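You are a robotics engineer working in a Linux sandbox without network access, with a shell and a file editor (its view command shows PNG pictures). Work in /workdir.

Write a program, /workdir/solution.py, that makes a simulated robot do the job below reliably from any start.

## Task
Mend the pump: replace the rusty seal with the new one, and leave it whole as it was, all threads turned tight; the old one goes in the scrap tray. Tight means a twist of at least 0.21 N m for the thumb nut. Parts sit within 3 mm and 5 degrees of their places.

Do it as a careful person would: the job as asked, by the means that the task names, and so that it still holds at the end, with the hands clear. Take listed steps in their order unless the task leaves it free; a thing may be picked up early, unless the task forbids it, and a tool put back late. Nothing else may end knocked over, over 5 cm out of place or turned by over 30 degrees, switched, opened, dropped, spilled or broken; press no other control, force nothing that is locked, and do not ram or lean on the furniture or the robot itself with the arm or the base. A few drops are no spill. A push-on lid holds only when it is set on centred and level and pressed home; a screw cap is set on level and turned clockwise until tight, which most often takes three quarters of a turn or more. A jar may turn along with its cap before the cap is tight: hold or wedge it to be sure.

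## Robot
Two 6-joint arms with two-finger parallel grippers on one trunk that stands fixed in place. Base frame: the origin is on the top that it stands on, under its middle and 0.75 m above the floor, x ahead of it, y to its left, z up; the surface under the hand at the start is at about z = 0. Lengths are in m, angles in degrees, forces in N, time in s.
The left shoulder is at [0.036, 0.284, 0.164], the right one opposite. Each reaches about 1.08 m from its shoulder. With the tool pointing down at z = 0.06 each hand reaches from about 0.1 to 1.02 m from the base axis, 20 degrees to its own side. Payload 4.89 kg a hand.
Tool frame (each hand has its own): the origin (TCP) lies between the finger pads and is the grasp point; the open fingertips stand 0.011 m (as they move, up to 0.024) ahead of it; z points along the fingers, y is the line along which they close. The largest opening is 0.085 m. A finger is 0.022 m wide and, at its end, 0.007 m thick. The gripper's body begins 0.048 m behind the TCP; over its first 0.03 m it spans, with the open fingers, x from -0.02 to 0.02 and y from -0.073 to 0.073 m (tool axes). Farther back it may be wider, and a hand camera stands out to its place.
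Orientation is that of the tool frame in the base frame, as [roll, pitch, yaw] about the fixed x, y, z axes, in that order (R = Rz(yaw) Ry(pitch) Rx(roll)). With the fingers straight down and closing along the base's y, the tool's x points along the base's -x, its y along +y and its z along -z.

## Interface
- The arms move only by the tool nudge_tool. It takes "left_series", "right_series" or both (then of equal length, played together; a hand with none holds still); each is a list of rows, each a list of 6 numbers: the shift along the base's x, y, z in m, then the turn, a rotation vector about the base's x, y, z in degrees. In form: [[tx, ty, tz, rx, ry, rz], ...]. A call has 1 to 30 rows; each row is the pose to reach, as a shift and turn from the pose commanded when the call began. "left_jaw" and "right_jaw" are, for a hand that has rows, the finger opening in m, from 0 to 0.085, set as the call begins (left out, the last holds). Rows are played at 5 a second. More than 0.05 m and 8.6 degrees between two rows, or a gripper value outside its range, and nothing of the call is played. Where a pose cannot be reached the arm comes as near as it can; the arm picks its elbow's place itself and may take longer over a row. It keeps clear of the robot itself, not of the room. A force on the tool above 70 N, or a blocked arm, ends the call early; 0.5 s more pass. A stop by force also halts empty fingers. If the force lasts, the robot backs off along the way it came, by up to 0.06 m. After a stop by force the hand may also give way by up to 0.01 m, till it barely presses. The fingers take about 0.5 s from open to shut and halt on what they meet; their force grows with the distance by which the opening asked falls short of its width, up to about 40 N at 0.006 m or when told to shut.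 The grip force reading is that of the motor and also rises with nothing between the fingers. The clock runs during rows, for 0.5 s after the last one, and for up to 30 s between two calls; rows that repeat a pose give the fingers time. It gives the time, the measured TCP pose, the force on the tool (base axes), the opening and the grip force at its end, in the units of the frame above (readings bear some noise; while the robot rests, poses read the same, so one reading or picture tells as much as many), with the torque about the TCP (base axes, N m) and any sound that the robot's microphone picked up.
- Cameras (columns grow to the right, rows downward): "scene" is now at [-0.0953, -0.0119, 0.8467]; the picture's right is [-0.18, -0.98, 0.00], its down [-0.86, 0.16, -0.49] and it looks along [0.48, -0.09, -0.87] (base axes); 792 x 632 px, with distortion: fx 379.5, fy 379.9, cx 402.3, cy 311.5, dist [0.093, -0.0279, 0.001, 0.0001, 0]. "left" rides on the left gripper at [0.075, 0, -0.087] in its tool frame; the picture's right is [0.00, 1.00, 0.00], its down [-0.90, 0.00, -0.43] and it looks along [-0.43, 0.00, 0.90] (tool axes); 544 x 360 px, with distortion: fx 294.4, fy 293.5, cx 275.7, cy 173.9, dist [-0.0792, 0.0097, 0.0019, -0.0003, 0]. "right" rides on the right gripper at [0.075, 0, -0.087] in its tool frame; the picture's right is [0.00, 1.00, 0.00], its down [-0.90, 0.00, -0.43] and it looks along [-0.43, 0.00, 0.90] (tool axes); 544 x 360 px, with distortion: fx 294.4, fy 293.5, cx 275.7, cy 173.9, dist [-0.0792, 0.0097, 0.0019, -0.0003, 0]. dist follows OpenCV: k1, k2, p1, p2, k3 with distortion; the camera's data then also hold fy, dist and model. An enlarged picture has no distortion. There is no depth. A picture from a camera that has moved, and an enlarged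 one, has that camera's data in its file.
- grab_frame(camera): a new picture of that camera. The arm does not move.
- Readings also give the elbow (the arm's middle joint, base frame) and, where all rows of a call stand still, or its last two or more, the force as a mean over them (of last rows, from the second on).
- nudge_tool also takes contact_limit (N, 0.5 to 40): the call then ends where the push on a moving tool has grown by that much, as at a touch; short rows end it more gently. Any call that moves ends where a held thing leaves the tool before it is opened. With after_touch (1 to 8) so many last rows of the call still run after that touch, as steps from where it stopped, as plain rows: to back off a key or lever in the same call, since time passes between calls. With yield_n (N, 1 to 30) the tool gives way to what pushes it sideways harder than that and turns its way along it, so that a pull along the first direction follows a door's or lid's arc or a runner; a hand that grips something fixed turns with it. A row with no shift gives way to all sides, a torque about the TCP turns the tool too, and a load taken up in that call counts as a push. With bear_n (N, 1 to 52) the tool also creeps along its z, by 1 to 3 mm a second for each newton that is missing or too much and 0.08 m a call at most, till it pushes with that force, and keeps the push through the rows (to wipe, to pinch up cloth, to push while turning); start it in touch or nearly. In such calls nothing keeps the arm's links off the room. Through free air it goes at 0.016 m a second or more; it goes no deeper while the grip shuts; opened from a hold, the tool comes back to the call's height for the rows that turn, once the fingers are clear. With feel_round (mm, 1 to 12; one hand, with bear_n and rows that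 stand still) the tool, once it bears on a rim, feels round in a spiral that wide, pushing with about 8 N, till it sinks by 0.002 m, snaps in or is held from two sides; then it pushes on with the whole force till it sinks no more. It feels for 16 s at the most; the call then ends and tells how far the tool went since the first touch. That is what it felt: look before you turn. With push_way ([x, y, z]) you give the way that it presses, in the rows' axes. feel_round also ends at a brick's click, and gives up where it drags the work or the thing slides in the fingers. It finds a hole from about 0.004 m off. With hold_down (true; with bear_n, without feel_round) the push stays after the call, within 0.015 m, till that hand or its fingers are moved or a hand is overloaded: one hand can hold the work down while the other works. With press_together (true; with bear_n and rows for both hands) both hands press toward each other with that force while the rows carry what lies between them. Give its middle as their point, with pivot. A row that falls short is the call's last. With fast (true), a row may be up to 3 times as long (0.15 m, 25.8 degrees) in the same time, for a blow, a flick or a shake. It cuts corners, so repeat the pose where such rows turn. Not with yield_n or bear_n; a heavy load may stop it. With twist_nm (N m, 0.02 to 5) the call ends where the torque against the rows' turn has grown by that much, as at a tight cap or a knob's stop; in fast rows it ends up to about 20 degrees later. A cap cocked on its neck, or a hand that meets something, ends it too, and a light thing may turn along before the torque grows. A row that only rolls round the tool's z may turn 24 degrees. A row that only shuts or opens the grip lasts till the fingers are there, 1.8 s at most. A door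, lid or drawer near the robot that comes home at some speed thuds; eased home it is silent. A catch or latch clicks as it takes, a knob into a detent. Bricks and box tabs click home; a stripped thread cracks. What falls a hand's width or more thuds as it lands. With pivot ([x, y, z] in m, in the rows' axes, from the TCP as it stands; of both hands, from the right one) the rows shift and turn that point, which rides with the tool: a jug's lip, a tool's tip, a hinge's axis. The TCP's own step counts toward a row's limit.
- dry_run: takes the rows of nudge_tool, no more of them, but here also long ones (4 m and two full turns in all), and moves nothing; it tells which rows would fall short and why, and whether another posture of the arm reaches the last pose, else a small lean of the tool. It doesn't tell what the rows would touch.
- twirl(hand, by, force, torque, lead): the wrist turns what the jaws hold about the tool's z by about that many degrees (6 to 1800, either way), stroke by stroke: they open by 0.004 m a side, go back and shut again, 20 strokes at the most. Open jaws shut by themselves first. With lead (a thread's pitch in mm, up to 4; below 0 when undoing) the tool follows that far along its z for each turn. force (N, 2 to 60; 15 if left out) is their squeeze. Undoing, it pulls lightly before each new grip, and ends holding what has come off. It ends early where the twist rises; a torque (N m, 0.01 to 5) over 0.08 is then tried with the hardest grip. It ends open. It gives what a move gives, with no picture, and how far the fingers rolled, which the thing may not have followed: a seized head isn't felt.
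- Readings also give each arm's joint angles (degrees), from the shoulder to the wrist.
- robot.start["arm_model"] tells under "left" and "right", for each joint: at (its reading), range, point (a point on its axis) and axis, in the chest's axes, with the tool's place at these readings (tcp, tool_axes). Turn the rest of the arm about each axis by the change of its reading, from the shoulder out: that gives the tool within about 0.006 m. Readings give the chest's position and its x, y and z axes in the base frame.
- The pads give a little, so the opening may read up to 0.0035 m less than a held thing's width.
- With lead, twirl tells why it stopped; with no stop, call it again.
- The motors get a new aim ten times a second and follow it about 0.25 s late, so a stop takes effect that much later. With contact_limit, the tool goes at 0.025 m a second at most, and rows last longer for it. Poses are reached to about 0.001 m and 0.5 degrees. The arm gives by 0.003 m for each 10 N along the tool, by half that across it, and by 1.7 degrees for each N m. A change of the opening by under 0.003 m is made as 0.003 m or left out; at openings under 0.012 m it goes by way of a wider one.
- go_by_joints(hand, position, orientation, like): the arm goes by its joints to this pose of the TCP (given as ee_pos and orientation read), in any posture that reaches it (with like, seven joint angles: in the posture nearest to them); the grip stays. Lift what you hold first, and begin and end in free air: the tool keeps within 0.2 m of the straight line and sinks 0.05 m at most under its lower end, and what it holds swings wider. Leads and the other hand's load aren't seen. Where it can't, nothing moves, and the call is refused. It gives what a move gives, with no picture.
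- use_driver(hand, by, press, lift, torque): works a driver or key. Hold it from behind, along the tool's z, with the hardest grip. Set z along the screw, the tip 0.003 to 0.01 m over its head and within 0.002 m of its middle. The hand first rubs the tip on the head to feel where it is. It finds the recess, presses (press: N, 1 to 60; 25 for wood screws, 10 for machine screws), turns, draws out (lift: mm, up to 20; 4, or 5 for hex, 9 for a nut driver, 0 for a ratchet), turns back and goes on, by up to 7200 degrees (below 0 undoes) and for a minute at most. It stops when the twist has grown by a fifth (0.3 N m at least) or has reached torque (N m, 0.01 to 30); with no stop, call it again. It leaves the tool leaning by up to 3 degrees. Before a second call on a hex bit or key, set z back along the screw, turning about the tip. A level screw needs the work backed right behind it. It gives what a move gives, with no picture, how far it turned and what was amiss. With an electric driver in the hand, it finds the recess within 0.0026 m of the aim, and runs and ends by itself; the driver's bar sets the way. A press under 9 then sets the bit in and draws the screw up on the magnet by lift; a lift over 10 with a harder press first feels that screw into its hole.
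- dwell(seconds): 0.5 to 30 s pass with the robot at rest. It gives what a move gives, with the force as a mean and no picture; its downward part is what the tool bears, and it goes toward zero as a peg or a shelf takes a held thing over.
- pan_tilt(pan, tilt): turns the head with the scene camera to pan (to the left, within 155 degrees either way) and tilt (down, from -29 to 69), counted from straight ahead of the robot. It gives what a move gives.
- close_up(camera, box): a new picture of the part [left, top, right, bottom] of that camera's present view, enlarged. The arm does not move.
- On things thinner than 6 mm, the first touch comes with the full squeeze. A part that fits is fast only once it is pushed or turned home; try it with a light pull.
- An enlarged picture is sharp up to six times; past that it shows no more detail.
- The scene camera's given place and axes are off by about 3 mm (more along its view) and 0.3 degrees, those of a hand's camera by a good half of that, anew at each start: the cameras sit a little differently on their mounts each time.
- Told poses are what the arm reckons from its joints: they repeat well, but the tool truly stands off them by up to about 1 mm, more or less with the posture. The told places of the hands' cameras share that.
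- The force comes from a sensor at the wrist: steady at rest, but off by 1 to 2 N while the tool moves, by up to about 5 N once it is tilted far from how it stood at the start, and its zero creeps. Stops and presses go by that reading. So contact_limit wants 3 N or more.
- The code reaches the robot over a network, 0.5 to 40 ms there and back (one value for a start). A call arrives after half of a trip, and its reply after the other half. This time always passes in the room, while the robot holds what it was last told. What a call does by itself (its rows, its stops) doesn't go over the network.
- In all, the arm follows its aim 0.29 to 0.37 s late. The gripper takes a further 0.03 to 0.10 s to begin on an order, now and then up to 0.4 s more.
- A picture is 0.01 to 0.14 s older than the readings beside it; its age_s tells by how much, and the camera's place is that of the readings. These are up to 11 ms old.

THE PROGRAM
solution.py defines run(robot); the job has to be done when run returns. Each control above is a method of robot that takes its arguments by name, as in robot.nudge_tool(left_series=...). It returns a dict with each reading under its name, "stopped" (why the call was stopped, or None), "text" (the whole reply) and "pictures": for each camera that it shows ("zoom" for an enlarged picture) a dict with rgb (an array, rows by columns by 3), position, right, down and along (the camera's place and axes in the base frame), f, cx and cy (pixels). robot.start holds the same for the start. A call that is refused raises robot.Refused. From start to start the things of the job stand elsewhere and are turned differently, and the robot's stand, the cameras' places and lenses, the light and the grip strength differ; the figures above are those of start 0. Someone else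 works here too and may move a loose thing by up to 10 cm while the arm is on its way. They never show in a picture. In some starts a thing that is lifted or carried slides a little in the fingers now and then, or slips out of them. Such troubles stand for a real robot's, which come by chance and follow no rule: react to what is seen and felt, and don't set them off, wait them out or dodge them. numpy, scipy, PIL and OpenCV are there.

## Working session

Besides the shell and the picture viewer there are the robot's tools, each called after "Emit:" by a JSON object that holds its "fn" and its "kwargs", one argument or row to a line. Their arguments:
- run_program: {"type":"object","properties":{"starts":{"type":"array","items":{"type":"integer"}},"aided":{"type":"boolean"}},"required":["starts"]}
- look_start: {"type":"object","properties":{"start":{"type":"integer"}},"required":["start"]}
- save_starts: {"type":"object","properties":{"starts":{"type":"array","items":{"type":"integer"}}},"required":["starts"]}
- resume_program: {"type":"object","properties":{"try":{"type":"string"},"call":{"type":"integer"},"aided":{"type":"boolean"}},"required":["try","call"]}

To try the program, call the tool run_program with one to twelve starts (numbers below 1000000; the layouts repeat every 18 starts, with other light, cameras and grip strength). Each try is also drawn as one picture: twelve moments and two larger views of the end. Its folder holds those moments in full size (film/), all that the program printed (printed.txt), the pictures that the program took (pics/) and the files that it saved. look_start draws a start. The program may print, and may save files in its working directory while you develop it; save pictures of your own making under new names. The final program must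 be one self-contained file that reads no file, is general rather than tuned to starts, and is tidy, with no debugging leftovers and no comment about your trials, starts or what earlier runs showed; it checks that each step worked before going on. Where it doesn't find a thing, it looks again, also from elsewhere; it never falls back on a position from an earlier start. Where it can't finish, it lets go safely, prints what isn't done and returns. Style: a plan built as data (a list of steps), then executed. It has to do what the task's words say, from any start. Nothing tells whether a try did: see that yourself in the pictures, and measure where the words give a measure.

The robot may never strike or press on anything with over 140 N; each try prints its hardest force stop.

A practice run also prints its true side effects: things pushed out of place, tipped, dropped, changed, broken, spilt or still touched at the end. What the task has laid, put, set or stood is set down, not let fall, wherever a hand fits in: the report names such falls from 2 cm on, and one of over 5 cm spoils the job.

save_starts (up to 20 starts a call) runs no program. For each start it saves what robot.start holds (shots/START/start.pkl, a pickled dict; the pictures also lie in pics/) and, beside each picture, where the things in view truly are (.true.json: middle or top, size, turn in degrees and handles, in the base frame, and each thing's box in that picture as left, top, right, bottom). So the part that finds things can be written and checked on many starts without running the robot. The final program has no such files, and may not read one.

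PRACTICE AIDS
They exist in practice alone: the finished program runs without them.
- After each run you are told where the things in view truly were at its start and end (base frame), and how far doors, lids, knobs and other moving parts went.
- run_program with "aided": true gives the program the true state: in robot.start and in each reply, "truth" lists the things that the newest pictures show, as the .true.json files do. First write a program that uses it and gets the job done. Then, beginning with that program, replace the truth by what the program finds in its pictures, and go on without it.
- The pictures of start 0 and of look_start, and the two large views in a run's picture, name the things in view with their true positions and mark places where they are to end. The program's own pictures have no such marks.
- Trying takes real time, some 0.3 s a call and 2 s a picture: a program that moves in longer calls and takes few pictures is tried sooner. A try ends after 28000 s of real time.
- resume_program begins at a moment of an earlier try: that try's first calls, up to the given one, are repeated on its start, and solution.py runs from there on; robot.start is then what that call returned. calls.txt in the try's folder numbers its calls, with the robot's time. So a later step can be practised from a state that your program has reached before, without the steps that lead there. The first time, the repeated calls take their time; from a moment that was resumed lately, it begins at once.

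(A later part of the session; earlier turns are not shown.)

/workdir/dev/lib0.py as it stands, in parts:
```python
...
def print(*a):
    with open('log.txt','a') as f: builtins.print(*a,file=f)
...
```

```bash
cd /workdir
f(){ sed 's/ q \[.*, / q6 /; s/ stop None//; s/ sim//; s/ real//; s/stopped in row//; s/(right hand)//; s/the force on the tool changed.*/FORCE/' $1 | cut -c1-230 | grep -v '^ *$' | grep -v '^ 0]]'; }; f runs/008_start9/log.txt | grep -v '  pic' | sed -n '/^touch/,$p'; echo; f runs/008_start4/log.txt | sed -n '/NUTS OFF/,$p' | sed 's/ T \[[^]]*\]//; s/t=[0-9.]* ([^)]*)//; s/ q6.*//'
```

```text
touch #46 t=96.1 (2.5 12.9) [0.2571, 0.0998, 0.1957] [-180.0, 0.0, 45.2] F [0.8, -0.2, 0.2] T [0.05, 0.02, -0.01] gap 0.026 16.8 stop  10 : FORCE
     thumb nut [0.257, 0.1, 0.177] [0.028, 0.028, 0.016] -157.0 0 [0.169, 0.185]
stroke 0 #48 t=100.2 (4.1 40.8) [0.2571, 0.0998, 0.1944] [179.9, 0.0, 65.7] F [3.9, 0.8, -0.6] T [-0.03, 0.06, 0.03] gap 0.026 41.1 q6 169.6]
     thumb nut [0.257, 0.1, 0.175] [0.028, 0.028, 0.016] -137.0 0 [0.167, 0.183]
stroke 1 #52 t=109.2 (4.1 32.7) [0.257, 0.0994, 0.1936] [180.0, 0.2, 65.3] F [4.2, -3.0, 0.4] T [-0.01, 0.14, 0.03] gap 0.028 42.4 q6 170.0]
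     thumb nut [0.257, 0.1, 0.174] [0.028, 0.028, 0.016] -117.0 0 [0.166, 0.182]
stroke 2 #56 t=118.5 (4.1 39.6) [0.257, 0.1, 0.1926] [-180.0, -0.2, 65.4] F [4.0, 0.2, -0.4] T [0.03, 0.09, 0.04] gap 0.026 42.9 q6 169.9]
     thumb nut [0.257, 0.1, 0.173] [0.028, 0.028, 0.016] -92.0 0 [0.165, 0.181]
stroke 3 #60 t=127.4 (4.1 34.5) [0.2569, 0.0993, 0.1909] [180.0, 0.2, 65.5] F [0.6, -3.5, -0.3] T [0.02, 0.08, 0.04] gap 0.028 42.4 q6 169.8]
     thumb nut [0.257, 0.1, 0.172] [0.028, 0.028, 0.016] -72.0 0 [0.164, 0.18]
stroke 4 #64 t=136.3 (4.1 41.4) [0.257, 0.0997, 0.1899] [-179.8, 0.1, 65.2] F [3.1, 0.8, 0.1] T [-0.1, -0.03, 0.02] gap 0.026 42.9 q6 170.0]
     thumb nut [0.257, 0.1, 0.171] [0.028, 0.028, 0.016] -46.0 0 [0.163, 0.179]
stroke 5 #68 t=145.2 (4.1 37.5) [0.257, 0.0995, 0.1886] [179.9, 0.0, 65.0] F [0.8, 0.0, -1.4] T [0.0, 0.01, 0.04] gap 0.028 42.4 q6 170.3]
     thumb nut [0.257, 0.1, 0.169] [0.028, 0.028, 0.016] -27.0 0 [0.161, 0.177]
stroke 6 #72 t=152.7 (2.7 26.4) [0.2572, 0.0997, 0.1878] [-180.0, 0.1, -107.5] F [1.2, -2.2, -0.4] T [0.02, 0.2, -0.51] gap 0.026 42.4 stop  10 : the torque grew by the amount asked; the commanded pose is now the measured one q6 -
 10 : the torque grew by the amount asked; the commanded pose is now the measured one
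dwell #73 t=153.7 (1.0 10.5) [0.2572, 0.0997, 0.1878] [-180.0, 0.1, -106.5] F [0.8, -1.5, -0.3] T [-0.12, -0.01, -0.42] gap 0.026 42.8 q6 -18.3]
     thumb nut [0.257, 0.1, 0.169] [0.028, 0.028, 0.016] -175.0 0 [0.161, 0.177]
twirl #77 t=170.3 (13.3 92.2) [0.2574, 0.0999, 0.1878] [-179.9, 0.2, 24.6] F [0.3, -0.6, -0.2] T [0.08, 0.05, 0.0] gap 0.042 0.1 stop the twist at the wrist rose to the torque asked for q6 -149.4]
fingers rolled: 18.0
strokes: 2
stopped: the twist at the wrist rose to the torque asked for
     thumb nut [0.257, 0.1, 0.169] [0.028, 0.028, 0.016] -179.0 0 [0.161, 0.177]

NUTS OFF 89
  pic 93
     diffuser plate [0.195, 0.1, 0.158] [0.082, 0.082, 0.022] -90.0 0 [0.147, 0.169]
     pump cover [0.204, 0.1, 0.176] [0.127, 0.126, 0.044] -90.0 0 [0.154, 0.198]
     shaft cap [0.195, 0.1, 0.165] [0.02, 0.02, 0.014] -90.0 0 [0.157, 0.172]
     spare pump motor [0.196, 0.089, 0.09] [0.15, 0.142, 0.179] -90.0 0 [0.0, 0.179]
cover at #95  [0.1955, 0.1001, 0.2095] [-179.8, -0.4, 179.7] F [0.0, -0.7, -0.4] gap 0.0499 0.1
  pic 96
     diffuser plate [0.195, 0.1, 0.158] [0.082, 0.082, 0.022] -90.0 0 [0.147, 0.169]
     pump cover [0.204, 0.1, 0.176] [0.127, 0.126, 0.044] -90.0 0 [0.154, 0.198]
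     shaft cap [0.195, 0.1, 0.165] [0.02, 0.02, 0.014] -90.0 0 [0.157, 0.172]
     spare pump motor [0.196, 0.089, 0.09] [0.15, 0.142, 0.179] -90.0 0 [0.0, 0.179]
grip #97  [0.1954, 0.1, 0.2094] [-179.9, -0.4, 179.7] F [0.0, -0.3, 0.0] gap 0.032 39.8
pull #98  [0.1951, 0.0999, 0.2104] [-179.8, -0.4, 179.7] F [-0.4, -0.6, -3.4] gap 0.032 39.6
pull #99  [0.1953, 0.1, 0.2128] [-179.9, -0.3, 179.7] F [-0.3, -0.8, -3.1] gap 0.032 39.5
pull #100  [0.1951, 0.0999, 0.2147] [-179.9, -0.3, 179.7] F [0.0, -0.7, -3.1] gap 0.032 39.8
pull #101  [0.1951, 0.1, 0.2168] [-179.9, -0.4, 179.7] F [-0.3, -0.5, -2.9] gap 0.032 39.6
  pic 102
     diffuser plate [0.195, 0.1, 0.158] [0.082, 0.082, 0.022] -90.0 0 [0.147, 0.169]
     pump cover [0.204, 0.1, 0.183] [0.127, 0.126, 0.044] -90.0 0 [0.161, 0.205]
     shaft cap [0.195, 0.1, 0.165] [0.02, 0.02, 0.014] -90.0 0 [0.157, 0.172]
     spare pump motor [0.196, 0.089, 0.09] [0.15, 0.142, 0.179] -90.0 0 [0.0, 0.179]
up #103  [0.1948, 0.1003, 0.2571] [-179.9, -0.4, 179.7] F [-0.3, -0.4, -3.4] gap 0.032 39.9
  pic 104
     diffuser plate [0.195, 0.1, 0.158] [0.082, 0.082, 0.022] -90.0 0 [0.147, 0.169]
     pump cover [0.204, 0.1, 0.224] [0.127, 0.126, 0.044] -90.0 0 [0.202, 0.246]
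     shaft cap [0.195, 0.1, 0.165] [0.02, 0.02, 0.014] -90.0 0 [0.157, 0.172]
     spare pump motor [0.196, 0.089, 0.09] [0.15, 0.142, 0.179] -90.0 0 [0.0, 0.179]
set #108  [0.4699, -0.0293, 0.0554] [-180.0, -0.1, 179.8] F [-0.5, -0.9, -3.1] gap 0.032 39.4 stop  9 : FORCE
  pic 111
     pump cover [0.479, -0.029, 0.022] [0.127, 0.126, 0.044] -90.0 0 [0.0, 0.044]
  pic 115
     impeller [0.195, 0.1, 0.147] [0.07, 0.07, 0.02] -90.0 0 [0.137, 0.157]
     diffuser plate [0.195, 0.1, 0.158] [0.082, 0.082, 0.022] -90.0 0 [0.147, 0.169]
     shaft cap [0.195, 0.1, 0.165] [0.02, 0.02, 0.014] -90.0 0 [0.157, 0.172]
     spare pump motor [0.196, 0.089, 0.09] [0.15, 0.142, 0.179] -90.0 0 [0.0, 0.179]
  pic 118
     impeller [0.195, 0.1, 0.147] [0.07, 0.07, 0.02] -90.0 0 [0.137, 0.157]
     diffuser plate [0.195, 0.1, 0.158] [0.082, 0.082, 0.022] -90.0 0 [0.147, 0.169]
     shaft cap [0.195, 0.1, 0.165] [0.02, 0.02, 0.014] -90.0 0 [0.157, 0.172]
     spare pump motor [0.196, 0.089, 0.09] [0.15, 0.142, 0.179] -90.0 0 [0.0, 0.179]
  pic 121
     impeller [0.195, 0.1, 0.147] [0.07, 0.07, 0.02] -90.0 0 [0.137, 0.157]
     diffuser plate [0.195, 0.1, 0.158] [0.082, 0.082, 0.022] -90.0 0 [0.147, 0.169]
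     shaft cap [0.195, 0.1, 0.165] [0.02, 0.02, 0.014] -90.0 0 [0.157, 0.172]
     spare pump motor [0.196, 0.089, 0.09] [0.15, 0.142, 0.179] -90.0 0 [0.0, 0.179]
diffuser at #123  [0.1953, 0.1002, 0.1806] [-179.9, -0.1, -179.7] F [0.0, 0.1, 0.5] gap 0.0557 0.0
  pic 124
     impeller [0.195, 0.1, 0.147] [0.07, 0.07, 0.02] -90.0 0 [0.137, 0.157]
     diffuser plate [0.195, 0.1, 0.158] [0.082, 0.082, 0.022] -90.0 0 [0.147, 0.169]
     shaft cap [0.195, 0.1, 0.165] [0.02, 0.02, 0.014] -90.0 0 [0.157, 0.172]
     spare pump motor [0.196, 0.089, 0.09] [0.15, 0.142, 0.179] -90.0 0 [0.0, 0.179]
grip #125  [0.1953, 0.1002, 0.1807] [-179.9, -0.1, -179.7] F [-0.1, -0.5, 0.5] gap 0.0381 40.0
pull #126  [0.1952, 0.1001, 0.1822] [-179.9, -0.1, -179.7] F [-0.2, 0.1, -0.9] gap 0.0381 39.8
pull #127  [0.1953, 0.1, 0.1839] [-179.9, -0.1, -179.7] F [-0.4, -0.4, -1.3] gap 0.0381 40.0
pull #128  [0.1954, 0.1002, 0.1858] [-179.9, -0.1, -179.7] F [-0.5, -0.4, -0.6] gap 0.0381 39.4
  pic 129
     impeller [0.195, 0.1, 0.147] [0.07, 0.07, 0.02] -90.0 0 [0.137, 0.157]
     diffuser plate [0.195, 0.1, 0.163] [0.082, 0.082, 0.022] -90.0 0 [0.152, 0.174]
     shaft cap [0.195, 0.1, 0.165] [0.02, 0.02, 0.014] -90.0 0 [0.157, 0.172]
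     spare pump motor [0.196, 0.089, 0.09] [0.15, 0.142, 0.179] -90.0 0 [0.0, 0.179]
up #130  [0.1953, 0.1003, 0.2262] [-179.9, -0.1, -179.7] F [-0.1, -0.1, -1.1] gap 0.0381 40.2
  pic 131
     impeller [0.195, 0.1, 0.147] [0.07, 0.07, 0.02] -90.0 0 [0.137, 0.157]
     diffuser plate [0.195, 0.1, 0.204] [0.082, 0.082, 0.022] -90.0 0 [0.193, 0.215]
     shaft cap [0.195, 0.1, 0.165] [0.02, 0.02, 0.014] -90.0 0 [0.157, 0.172]
     spare pump motor [0.196, 0.089, 0.09] [0.15, 0.142, 0.179] -90.0 0 [0.0, 0.179]
set #135  [0.4506, -0.1601, 0.0336] [-179.9, -0.1, -179.7] F [0.0, -0.4, -0.1] gap 0.0381 39.8 stop  9 : FORCE
  pic 138
     diffuser plate [0.45, -0.16, 0.011] [0.082, 0.082, 0.022] -90.0 0 [0.0, 0.022]
  pic 142
     impeller [0.195, 0.1, 0.147] [0.07, 0.07, 0.02] -90.0 0 [0.137, 0.157]
     shaft cap [0.195, 0.1, 0.165] [0.02, 0.02, 0.014] -90.0 0 [0.157, 0.172]
     spare pump motor [0.196, 0.089, 0.09] [0.15, 0.142, 0.179] -90.0 0 [0.0, 0.179]
  pic 145
     impeller [0.195, 0.1, 0.147] [0.07, 0.07, 0.02] -90.0 0 [0.137, 0.157]
     shaft cap [0.195, 0.1, 0.165] [0.02, 0.02, 0.014] -90.0 0 [0.157, 0.172]
     spare pump motor [0.196, 0.089, 0.09] [0.15, 0.142, 0.179] -90.0 0 [0.0, 0.179]
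  pic 148
     impeller [0.195, 0.1, 0.147] [0.07, 0.07, 0.02] -90.0 0 [0.137, 0.157]
     shaft cap [0.195, 0.1, 0.165] [0.02, 0.02, 0.014] -90.0 0 [0.157, 0.172]
     spare pump motor [0.196, 0.089, 0.09] [0.15, 0.142, 0.179] -90.0 0 [0.0, 0.179]
cap at #150  [0.195, 0.1002, 0.1837] [-180.0, 0.0, -179.9] F [-0.2, -0.1, 0.6] gap 0.036 0.0
  pic 151
     impeller [0.195, 0.1, 0.147] [0.07, 0.07, 0.02] -90.0 0 [0.137, 0.157]
     shaft cap [0.195, 0.1, 0.165] [0.02, 0.02, 0.014] -90.0 0 [0.157, 0.172]
     spare pump motor [0.196, 0.089, 0.09] [0.15, 0.142, 0.179] -90.0 0 [0.0, 0.179]
grip #152  [0.195, 0.1, 0.1839] [-179.9, 0.0, -179.9] F [0.2, -1.2, 1.2] gap 0.02 39.5
pull #153  [0.195, 0.1, 0.1839] [-179.8, 0.0, -180.0] F [0.4, -2.8, -3.7] gap 0.02 39.5
pull #154  [0.195, 0.0999, 0.1839] [180.0, 0.0, -179.9] F [0.6, 0.5, -11.3] gap 0.02 39.7
pull #155  [0.195, 0.1, 0.1839] [-179.8, 0.0, 180.0] F [0.8, -2.2, -16.9] gap 0.02 39.5
pull #156  [0.1951, 0.1003, 0.1924] [179.9, 0.0, -179.9] F [-0.7, -0.1, -0.9] gap 0.02 39.8
  pic 157
     impeller [0.195, 0.1, 0.147] [0.07, 0.07, 0.02] -90.0 0 [0.137, 0.157]
     shaft cap [0.195, 0.1, 0.173] [0.02, 0.02, 0.014] -90.0 0 [0.166, 0.18]
     spare pump motor [0.196, 0.089, 0.09] [0.15, 0.142, 0.179] -90.0 0 [0.0, 0.179]
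up #158  [0.1952, 0.1001, 0.2318] [180.0, 0.0, -179.9] F [-0.2, -0.4, -1.3] gap 0.02 39.8
  pic 159
     impeller [0.195, 0.1, 0.147] [0.07, 0.07, 0.02] -90.0 0 [0.137, 0.157]
     shaft cap [0.195, 0.1, 0.213] [0.02, 0.02, 0.014] -90.0 0 [0.206, 0.22]
     spare pump motor [0.196, 0.089, 0.09] [0.15, 0.142, 0.179] -90.0 0 [0.0, 0.179]
set #163  [0.3607, -0.1798, 0.0265] [-180.0, 0.0, -179.9] F [-0.4, -0.4, 0.5] gap 0.02 40.2 stop  9 : FORCE
  pic 166
     shaft cap [0.361, -0.179, 0.007] [0.02, 0.02, 0.014] -90.0 0 [0.0, 0.014]
  pic 170
     impeller [0.195, 0.1, 0.147] [0.07, 0.07, 0.02] -90.0 0 [0.137, 0.157]
     spare pump motor [0.196, 0.089, 0.09] [0.15, 0.142, 0.179] -90.0 0 [0.0, 0.179]
  pic 173
     impeller [0.195, 0.1, 0.147] [0.07, 0.07, 0.02] -90.0 0 [0.137, 0.157]
     spare pump motor [0.196, 0.089, 0.09] [0.15, 0.142, 0.179] -90.0 0 [0.0, 0.179]
  pic 176
     impeller [0.195, 0.1, 0.147] [0.07, 0.07, 0.02] -90.0 0 [0.137, 0.157]
     spare pump motor [0.196, 0.089, 0.09] [0.15, 0.142, 0.179] -90.0 0 [0.0, 0.179]
impeller at #178  [0.1949, 0.1002, 0.1699] [179.9, -0.2, -179.9] F [-0.5, -0.5, 0.4] gap 0.04 0.0
  pic 179
     impeller [0.195, 0.1, 0.147] [0.07, 0.07, 0.02] -90.0 0 [0.137, 0.157]
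     spare pump motor [0.196, 0.089, 0.09] [0.15, 0.142, 0.179] -90.0 0 [0.0, 0.179]
grip #180  [0.1949, 0.1001, 0.1699] [179.9, -0.2, -179.9] F [0.1, -0.7, 0.1] gap 0.024 39.6
pull #181  [0.1948, 0.0999, 0.1717] [179.9, -0.3, -179.9] F [-0.4, -0.5, -2.0] gap 0.024 39.4
pull #182  [0.1949, 0.0999, 0.174] [179.9, -0.2, -179.9] F [-0.4, -0.7, -1.8] gap 0.024 39.9
pull #183  [0.1948, 0.1, 0.1762] [179.9, -0.2, -179.9] F [-0.5, -0.1, -2.0] gap 0.024 40.1
  pic 184
     impeller [0.195, 0.1, 0.153] [0.07, 0.07, 0.02] -90.0 0 [0.143, 0.163]
     spare pump motor [0.196, 0.089, 0.09] [0.15, 0.142, 0.179] -90.0 0 [0.0, 0.179]
up #185  [0.1948, 0.1001, 0.2164] [179.9, -0.2, -179.9] F [-0.3, -0.3, -2.0] gap 0.024 39.7
  pic 186
     impeller [0.195, 0.1, 0.194] [0.07, 0.07, 0.02] -90.0 0 [0.183, 0.204]
     spare pump motor [0.196, 0.089, 0.09] [0.15, 0.142, 0.179] -90.0 0 [0.0, 0.179]
set #190  [0.3505, -0.2698, 0.0329] [179.9, -0.3, -179.9] F [-1.2, -0.1, 0.7] gap 0.024 40.2 stop  9 : FORCE
  pic 193
     impeller [0.351, -0.27, 0.01] [0.07, 0.07, 0.02] -90.0 0 [0.0, 0.02]
  pic 197
     rusty seal [0.195, 0.1, 0.131] [0.026, 0.026, 0.012] -90.0 0 [0.125, 0.137]
     spare pump motor [0.196, 0.089, 0.09] [0.15, 0.142, 0.179] -90.0 0 [0.0, 0.179]
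  pic 200
     rusty seal [0.195, 0.1, 0.131] [0.026, 0.026, 0.012] -90.0 0 [0.125, 0.137]
     spare pump motor [0.196, 0.089, 0.09] [0.15, 0.142, 0.179] -90.0 0 [0.0, 0.179]
  pic 203
     rusty seal [0.195, 0.1, 0.131] [0.026, 0.026, 0.012] -90.0 0 [0.125, 0.137]
     spare pump motor [0.196, 0.089, 0.09] [0.15, 0.142, 0.179] -90.0 0 [0.0, 0.179]
rusty at #205  [0.1945, 0.1, 0.1501] [-180.0, -0.2, -180.0] F [-0.1, -0.3, 0.9] gap 0.0365 0.0
  pic 206
     rusty seal [0.195, 0.1, 0.131] [0.026, 0.026, 0.012] -90.0 0 [0.125, 0.137]
     spare pump motor [0.196, 0.089, 0.09] [0.15, 0.142, 0.179] -90.0 0 [0.0, 0.179]
grip #207  [0.1945, 0.1, 0.1502] [-180.0, -0.2, -180.0] F [0.3, -0.3, 0.7] gap 0.0259 39.7
pull #208  [0.1945, 0.1003, 0.1523] [-180.0, -0.2, -180.0] F [0.2, -0.5, -0.5] gap 0.0259 39.7
pull #209  [0.1944, 0.1002, 0.1542] [-180.0, -0.2, -180.0] F [0.0, -0.4, -0.8] gap 0.0259 40.1
pull #210  [0.1944, 0.1003, 0.1566] [-180.0, -0.2, -180.0] F [-0.7, 0.1, -0.8] gap 0.0259 39.8
  pic 211
     rusty seal [0.195, 0.1, 0.137] [0.026, 0.026, 0.012] -90.0 0 [0.131, 0.143]
     spare pump motor [0.196, 0.089, 0.09] [0.15, 0.142, 0.179] -90.0 0 [0.0, 0.179]
up #212  [0.1954, 0.0995, 0.1962] [-180.0, -0.2, -180.0] F [-0.6, -0.2, -0.7] gap 0.0259 40.5
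  pic 213
     rusty seal [0.196, 0.1, 0.177] [0.026, 0.026, 0.012] -90.0 0 [0.171, 0.183]
     spare pump motor [0.196, 0.089, 0.09] [0.15, 0.142, 0.179] -90.0 0 [0.0, 0.179]
set #217  [0.3001, -0.1796, 0.0253] [-180.0, -0.2, -180.0] F [-0.4, -0.1, 0.4] gap 0.0259 39.5 stop  9 : FORCE
  pic 220
     rusty seal [0.301, -0.18, 0.006] [0.026, 0.026, 0.012] -90.0 0 [0.0, 0.012]
  pic 224
     spare pump motor [0.196, 0.089, 0.09] [0.15, 0.142, 0.179] -90.0 0 [0.0, 0.179]
  pic 227
     spare pump motor [0.196, 0.089, 0.09] [0.15, 0.142, 0.179] -90.0 0 [0.0, 0.179]
  pic 230
     spare pump motor [0.196, 0.089, 0.09] [0.15, 0.142, 0.179] -90.0 0 [0.0, 0.179]
```

```bash
cd /workdir
ls runs/008_start4/pics/*.png | sed 's/.*\///' | tr '\n' ' '; cat > dev/mont.py <<'E'
import sys,cv2,numpy as np
def mont(fs,cols,out='v/a.png',w=None):
    ims=[]
    for f in fs:
        im=cv2.imread(f) if isinstance(f,str) else f
        if w: im=cv2.resize(im,(w,int(w*im.shape[0]/im.shape[1])),interpolation=cv2.INTER_AREA)
        if isinstance(f,str): cv2.putText(im,f.split('/')[-1][:-4],(5,15),0,0.5,(255,255,255),1)
        ims.append(im)
    H=max(i.shape[0] for i in ims); W=max(i.shape[1] for i in ims)
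    ims=[np.pad(i,((0,H-i.shape[0]),(0,W-i.shape[1]),(0,0))) for i in ims]
    while len(ims)%cols: ims.append(np.zeros_like(ims[0]))
    cv2.imwrite(out,np.vstack([np.hstack(ims[i:i+cols]) for i in range(0,len(ims),cols)]))
if __name__=='__main__': mont(sys.argv[2:],int(sys.argv[1]))
E
python3 - <<'E'
import sys,glob; sys.path.insert(0,'dev')
from mont import mont
fs=sorted(glob.glob('runs/008_start4/pics/*.png'))
n=len(fs); print(n)
mont(fs[-39:-27],3,'v/a.png'); mont(fs[-27:-15],3,'v/b.png'); mont(fs[-15:],3,'v/c.png')
E
```

```text
000_left.png 000_right.png 000_scene.png 022_zoom.png 026_zoom.png 031_zoom.png 041_zoom.png 070_zoom.png 079_zoom.png 106_zoom.png 115_zoom.png 119_right.png 122_zoom.png 129_zoom.png 131_zoom.png 139_zoom.png 143_zoom.png 146_zoom.png 149_zoom.png 153_zoom.png 158_zoom.png 160_zoom.png 168_zoom.png 172_zoom.png 175_zoom.png 178_zoom.png 182_zoom.png 188_zoom.png 190_zoom.png 198_zoom.png 202_zoom.png 205_zoom.png 208_zoom.png 212_zoom.png 217_zoom.png 219_zoom.png 226_zoom.png 231_zoom.png 234_zoom.png 237_zoom.png 240_zoom.png 246_zoom.png 248_zoom.png 255_zoom.png 259_zoom.png 263_zoom.png 266_zoom.png 47
```

View /workdir/v/a.png

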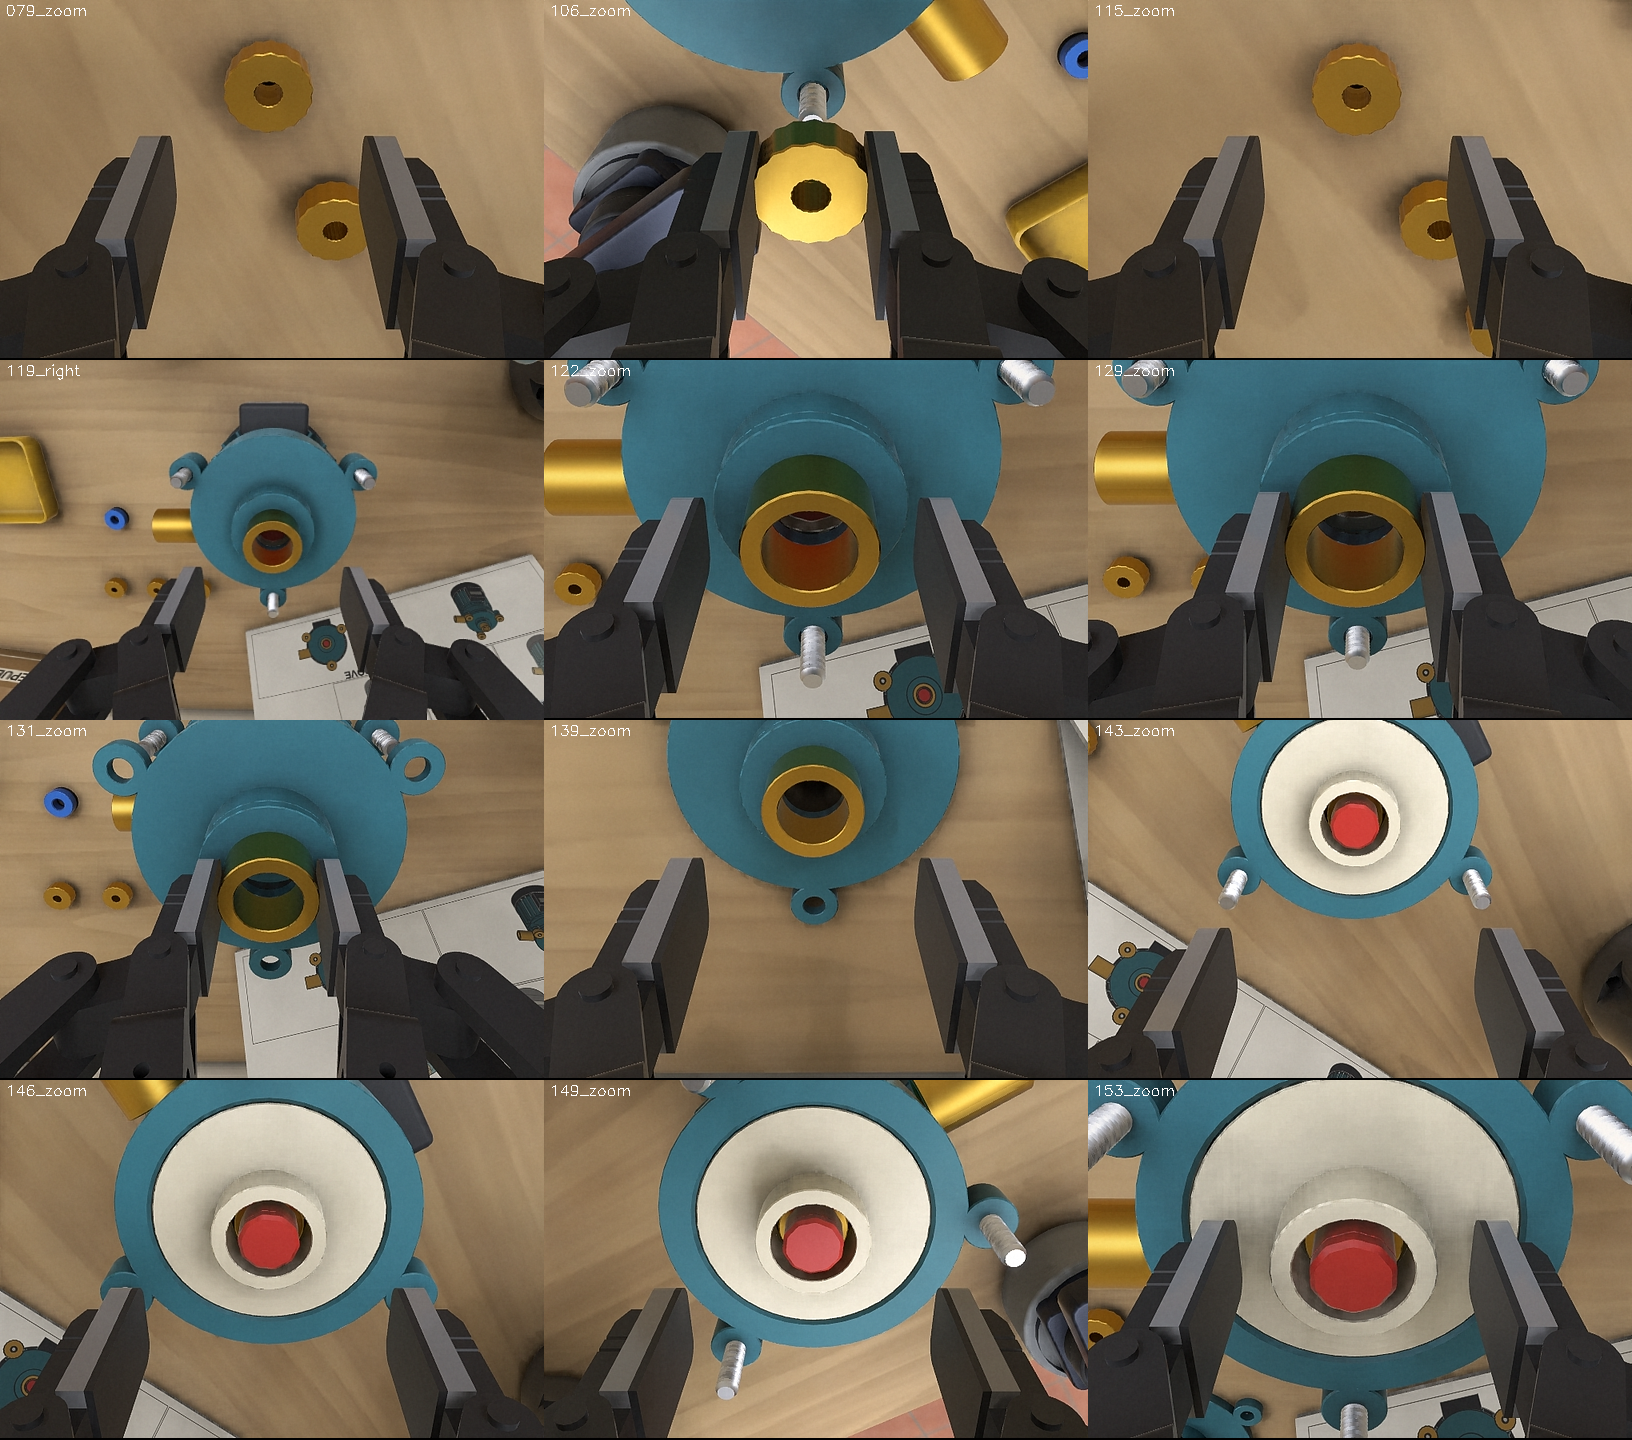

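View /workdir/v/b.png

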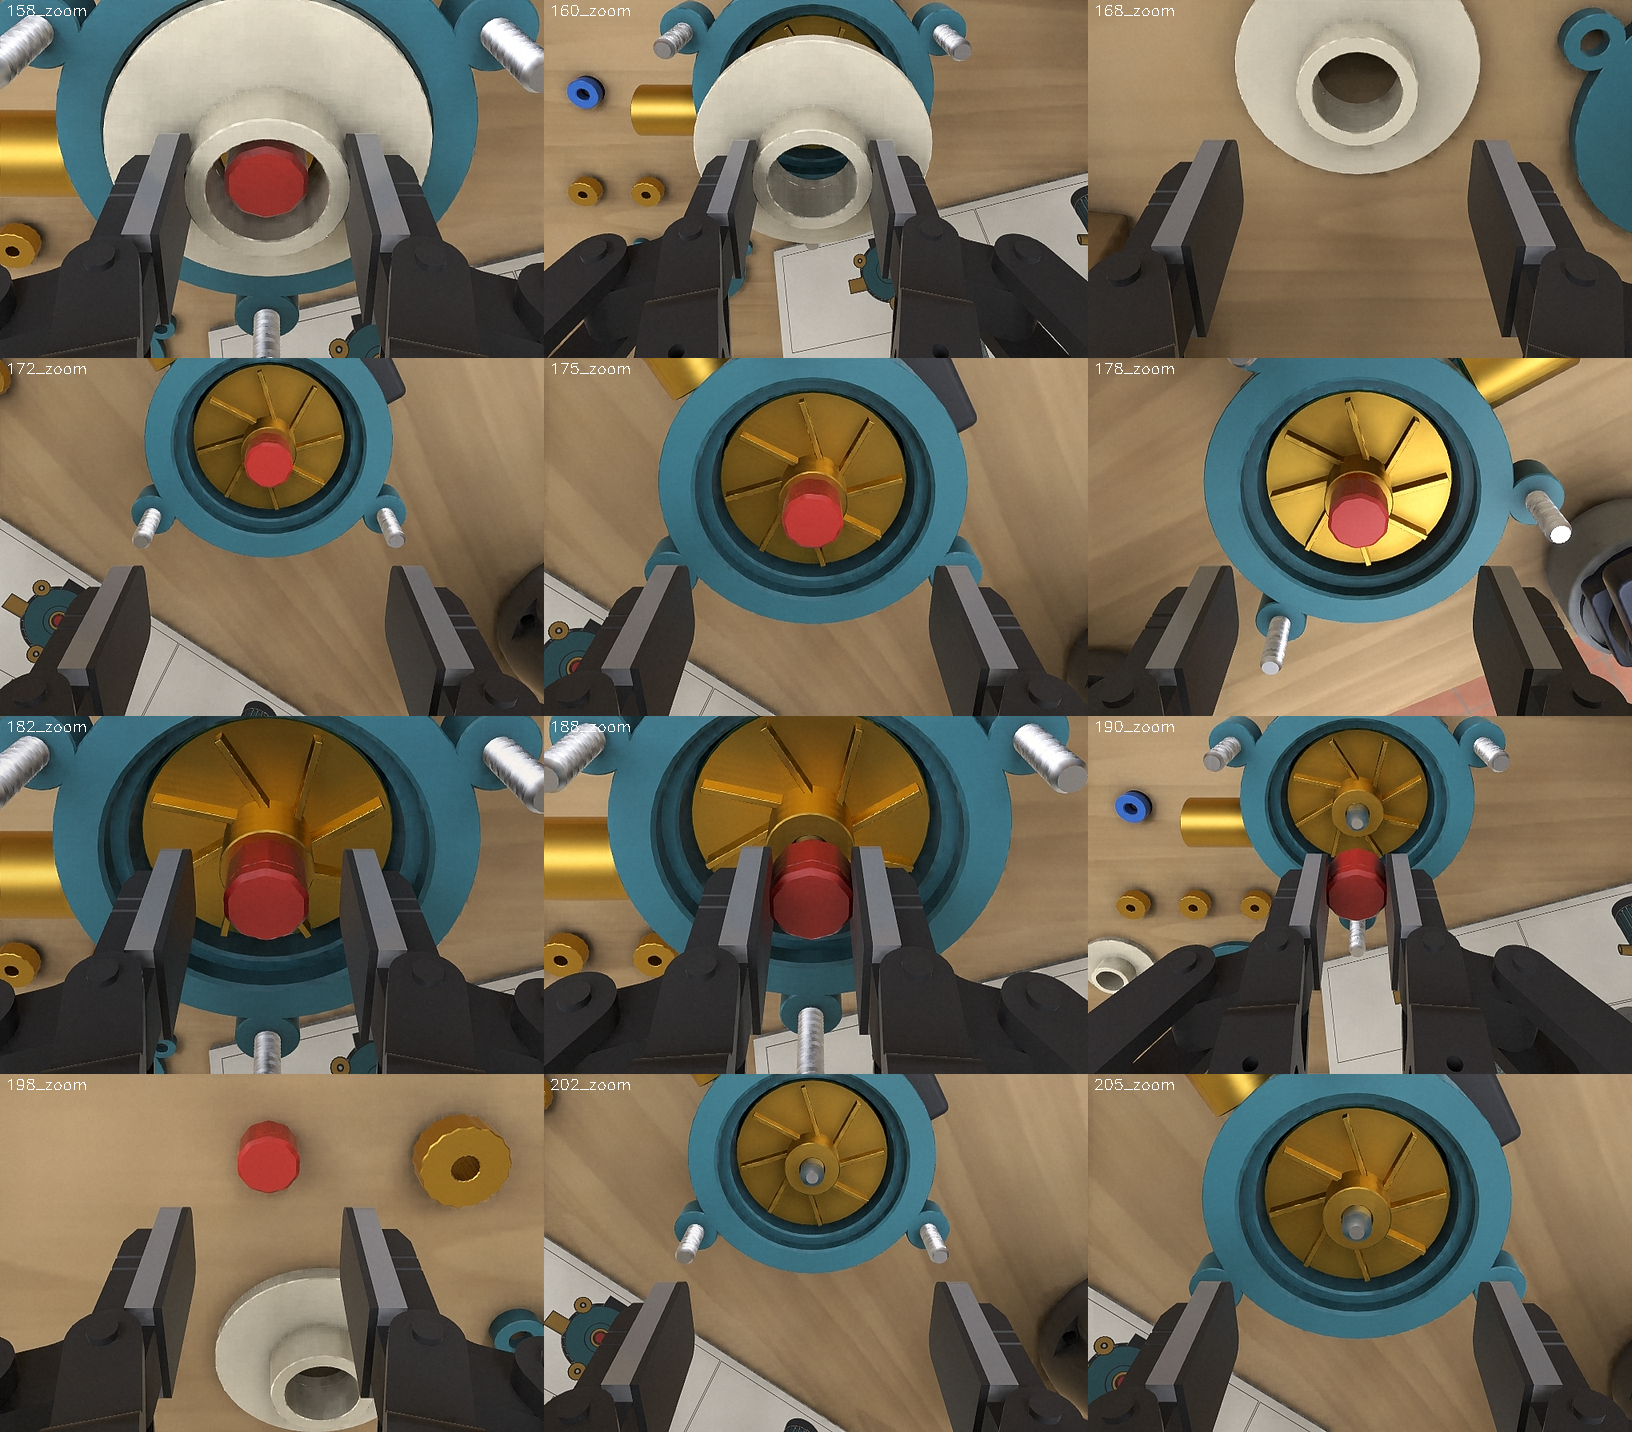

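View /workdir/v/c.png

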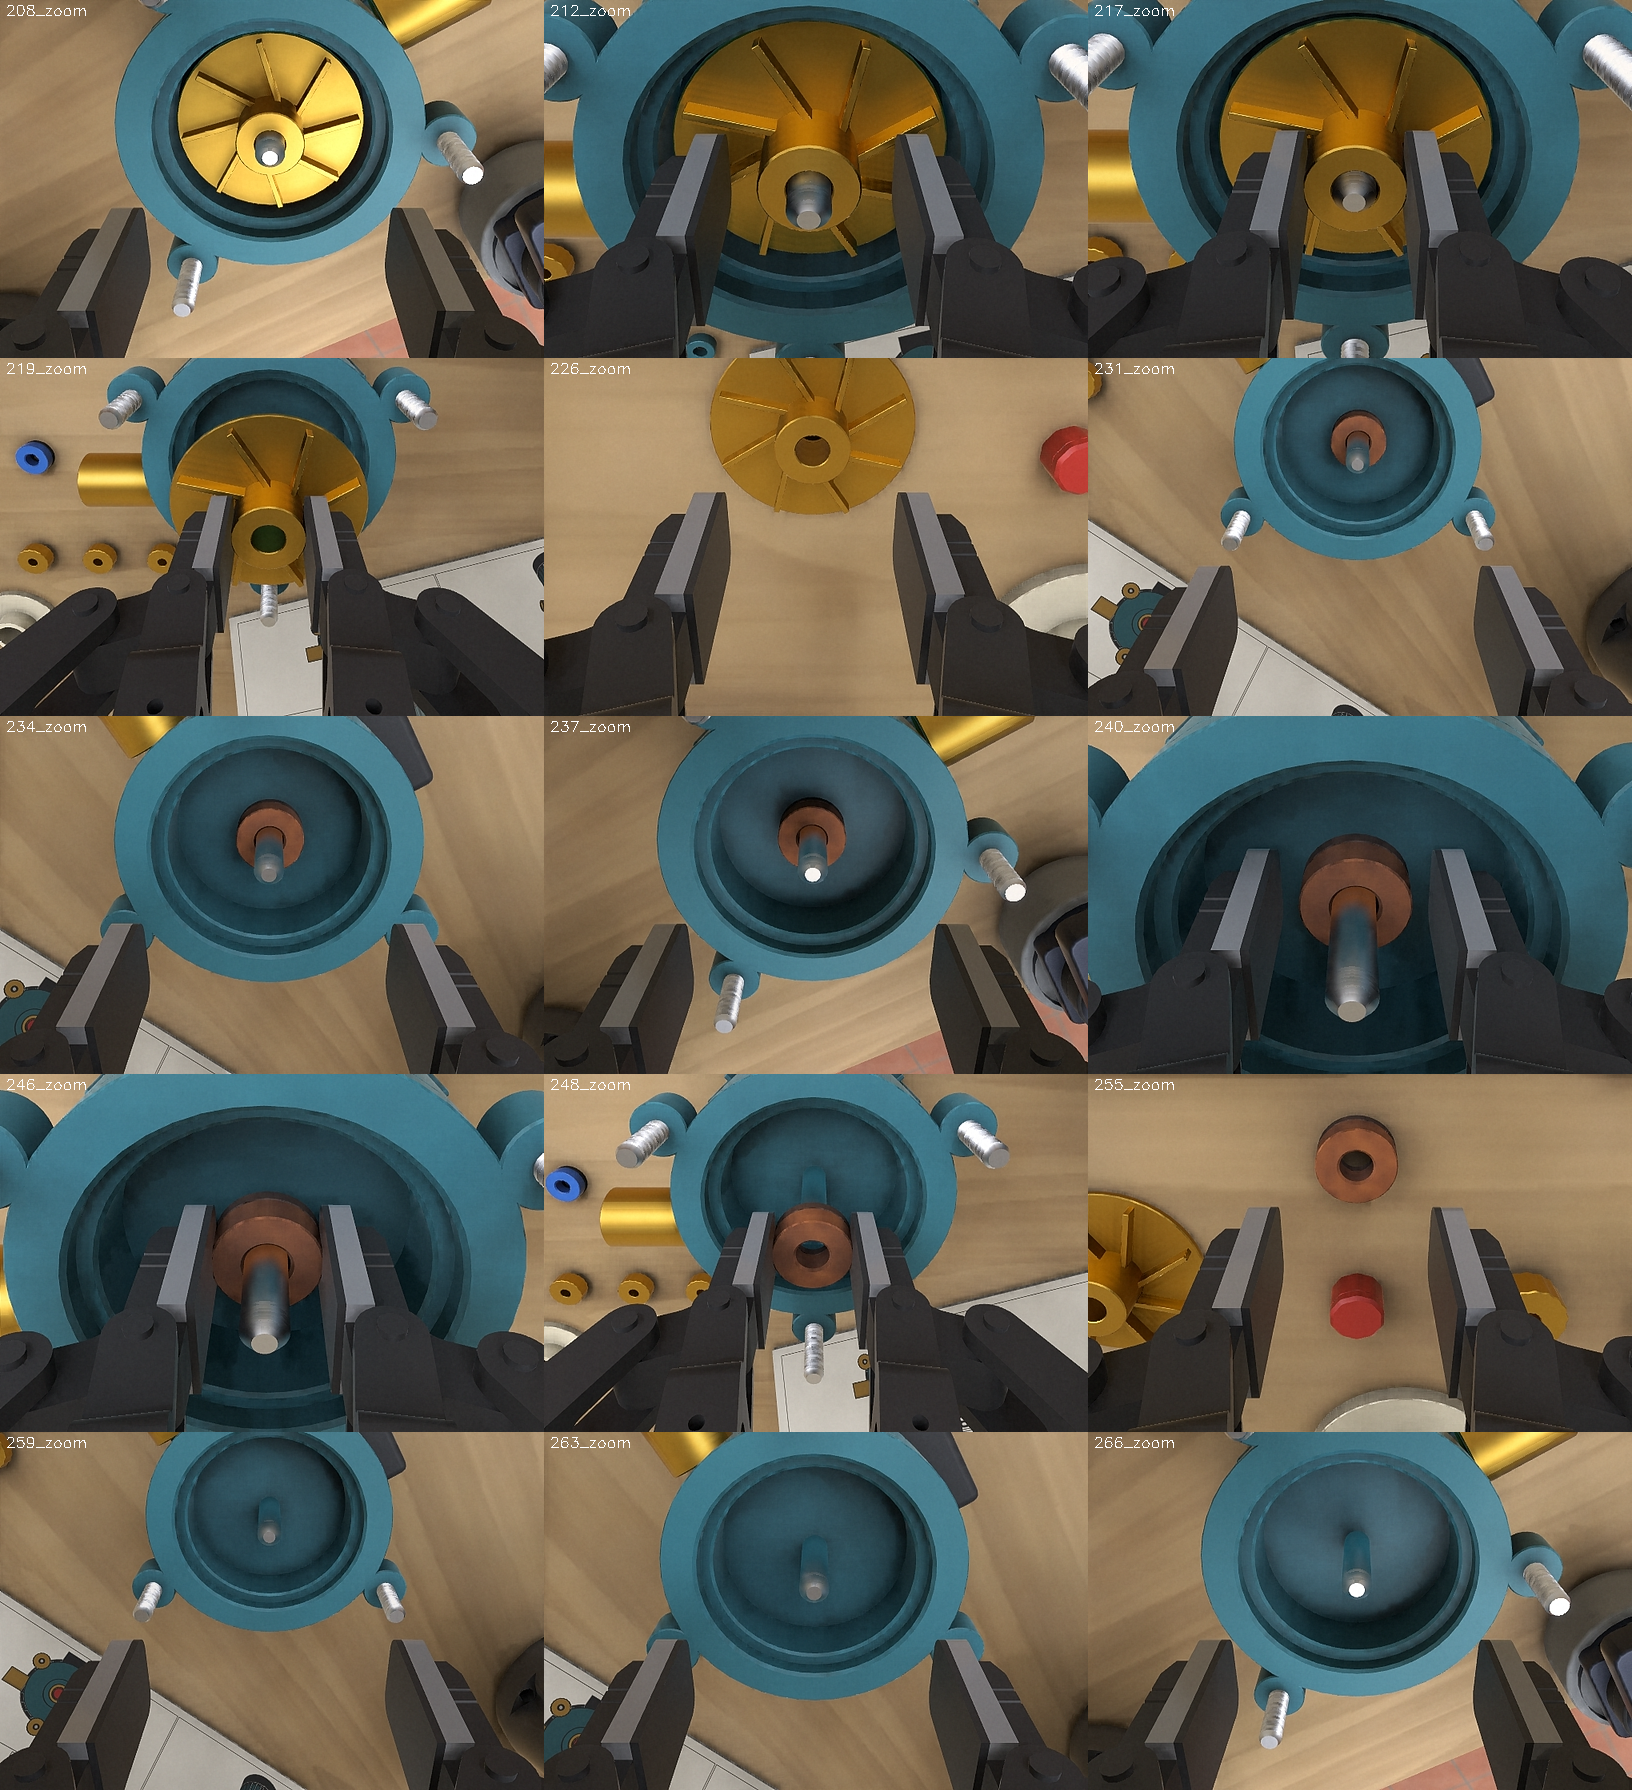

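```bash
cd /workdir; cat > dev/mast.py <<'E'
import pickle,cv2,numpy as np,sys
sys.path.insert(0,'dev')
from mont import mont
def proj(p,X):
    X=np.atleast_2d(X)-p['position']; c=np.c_[X@p['right'],X@p['down'],X@p['along']]
    K=np.array([[p['f'],0,p['cx']],[0,p.get('fy',p['f']),p['cy']],[0,0,1.]])
    return cv2.projectPoints(c,np.zeros(3),np.zeros(3),K,np.array(p.get('dist',np.zeros(5))))[0][:,0]
def box(lo,hi):
    P=[np.array([x,y,z]) for x in (lo[0],hi[0]) for y in (lo[1],hi[1]) for z in (lo[2],hi[2])]
    return [np.array([a,b]) for a in P for b in P if (a!=b).sum()==1]
def circ(c,r): a=np.linspace(0,2*np.pi,30); return [np.array(c)+r*np.c_[np.cos(a),np.sin(a),0*a]]
L=box((-0.095,-0.025,0.10),(0.06,0.025,0.12))+circ((0,0,0),0.045)+circ((0,0,0.04),0.045)+[np.array([[0,0,0.12],[-0.15,0,0.75]])]
if len(sys.argv)>1: exec(sys.argv[1])
ims=[]
for s in (12,14,17,15,6,7):
    p=pickle.load(open(f'shots/{s}/start.pkl','rb'))['pictures']['scene']
    c=proj(p,np.array([0,0,0.13]))[0]; x0,y0=int(c[0]-130),int(c[1]-170)
    im=cv2.warpAffine(p['rgb'][:,:,::-1].copy(),np.array([[2,0,-2*x0],[0,2,-2*y0]],float),(520,600),flags=cv2.INTER_CUBIC)
    im=np.clip(im*1.3,0,255).astype(np.uint8)
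    for l in L: cv2.polylines(im,[((proj(p,l)-[x0,y0])*2).astype(np.int32)],False,(0,255,0),1)
    ims.append(im)
mont(ims,3)
E
python3 dev/mast.py
```

```text
(no output)
```

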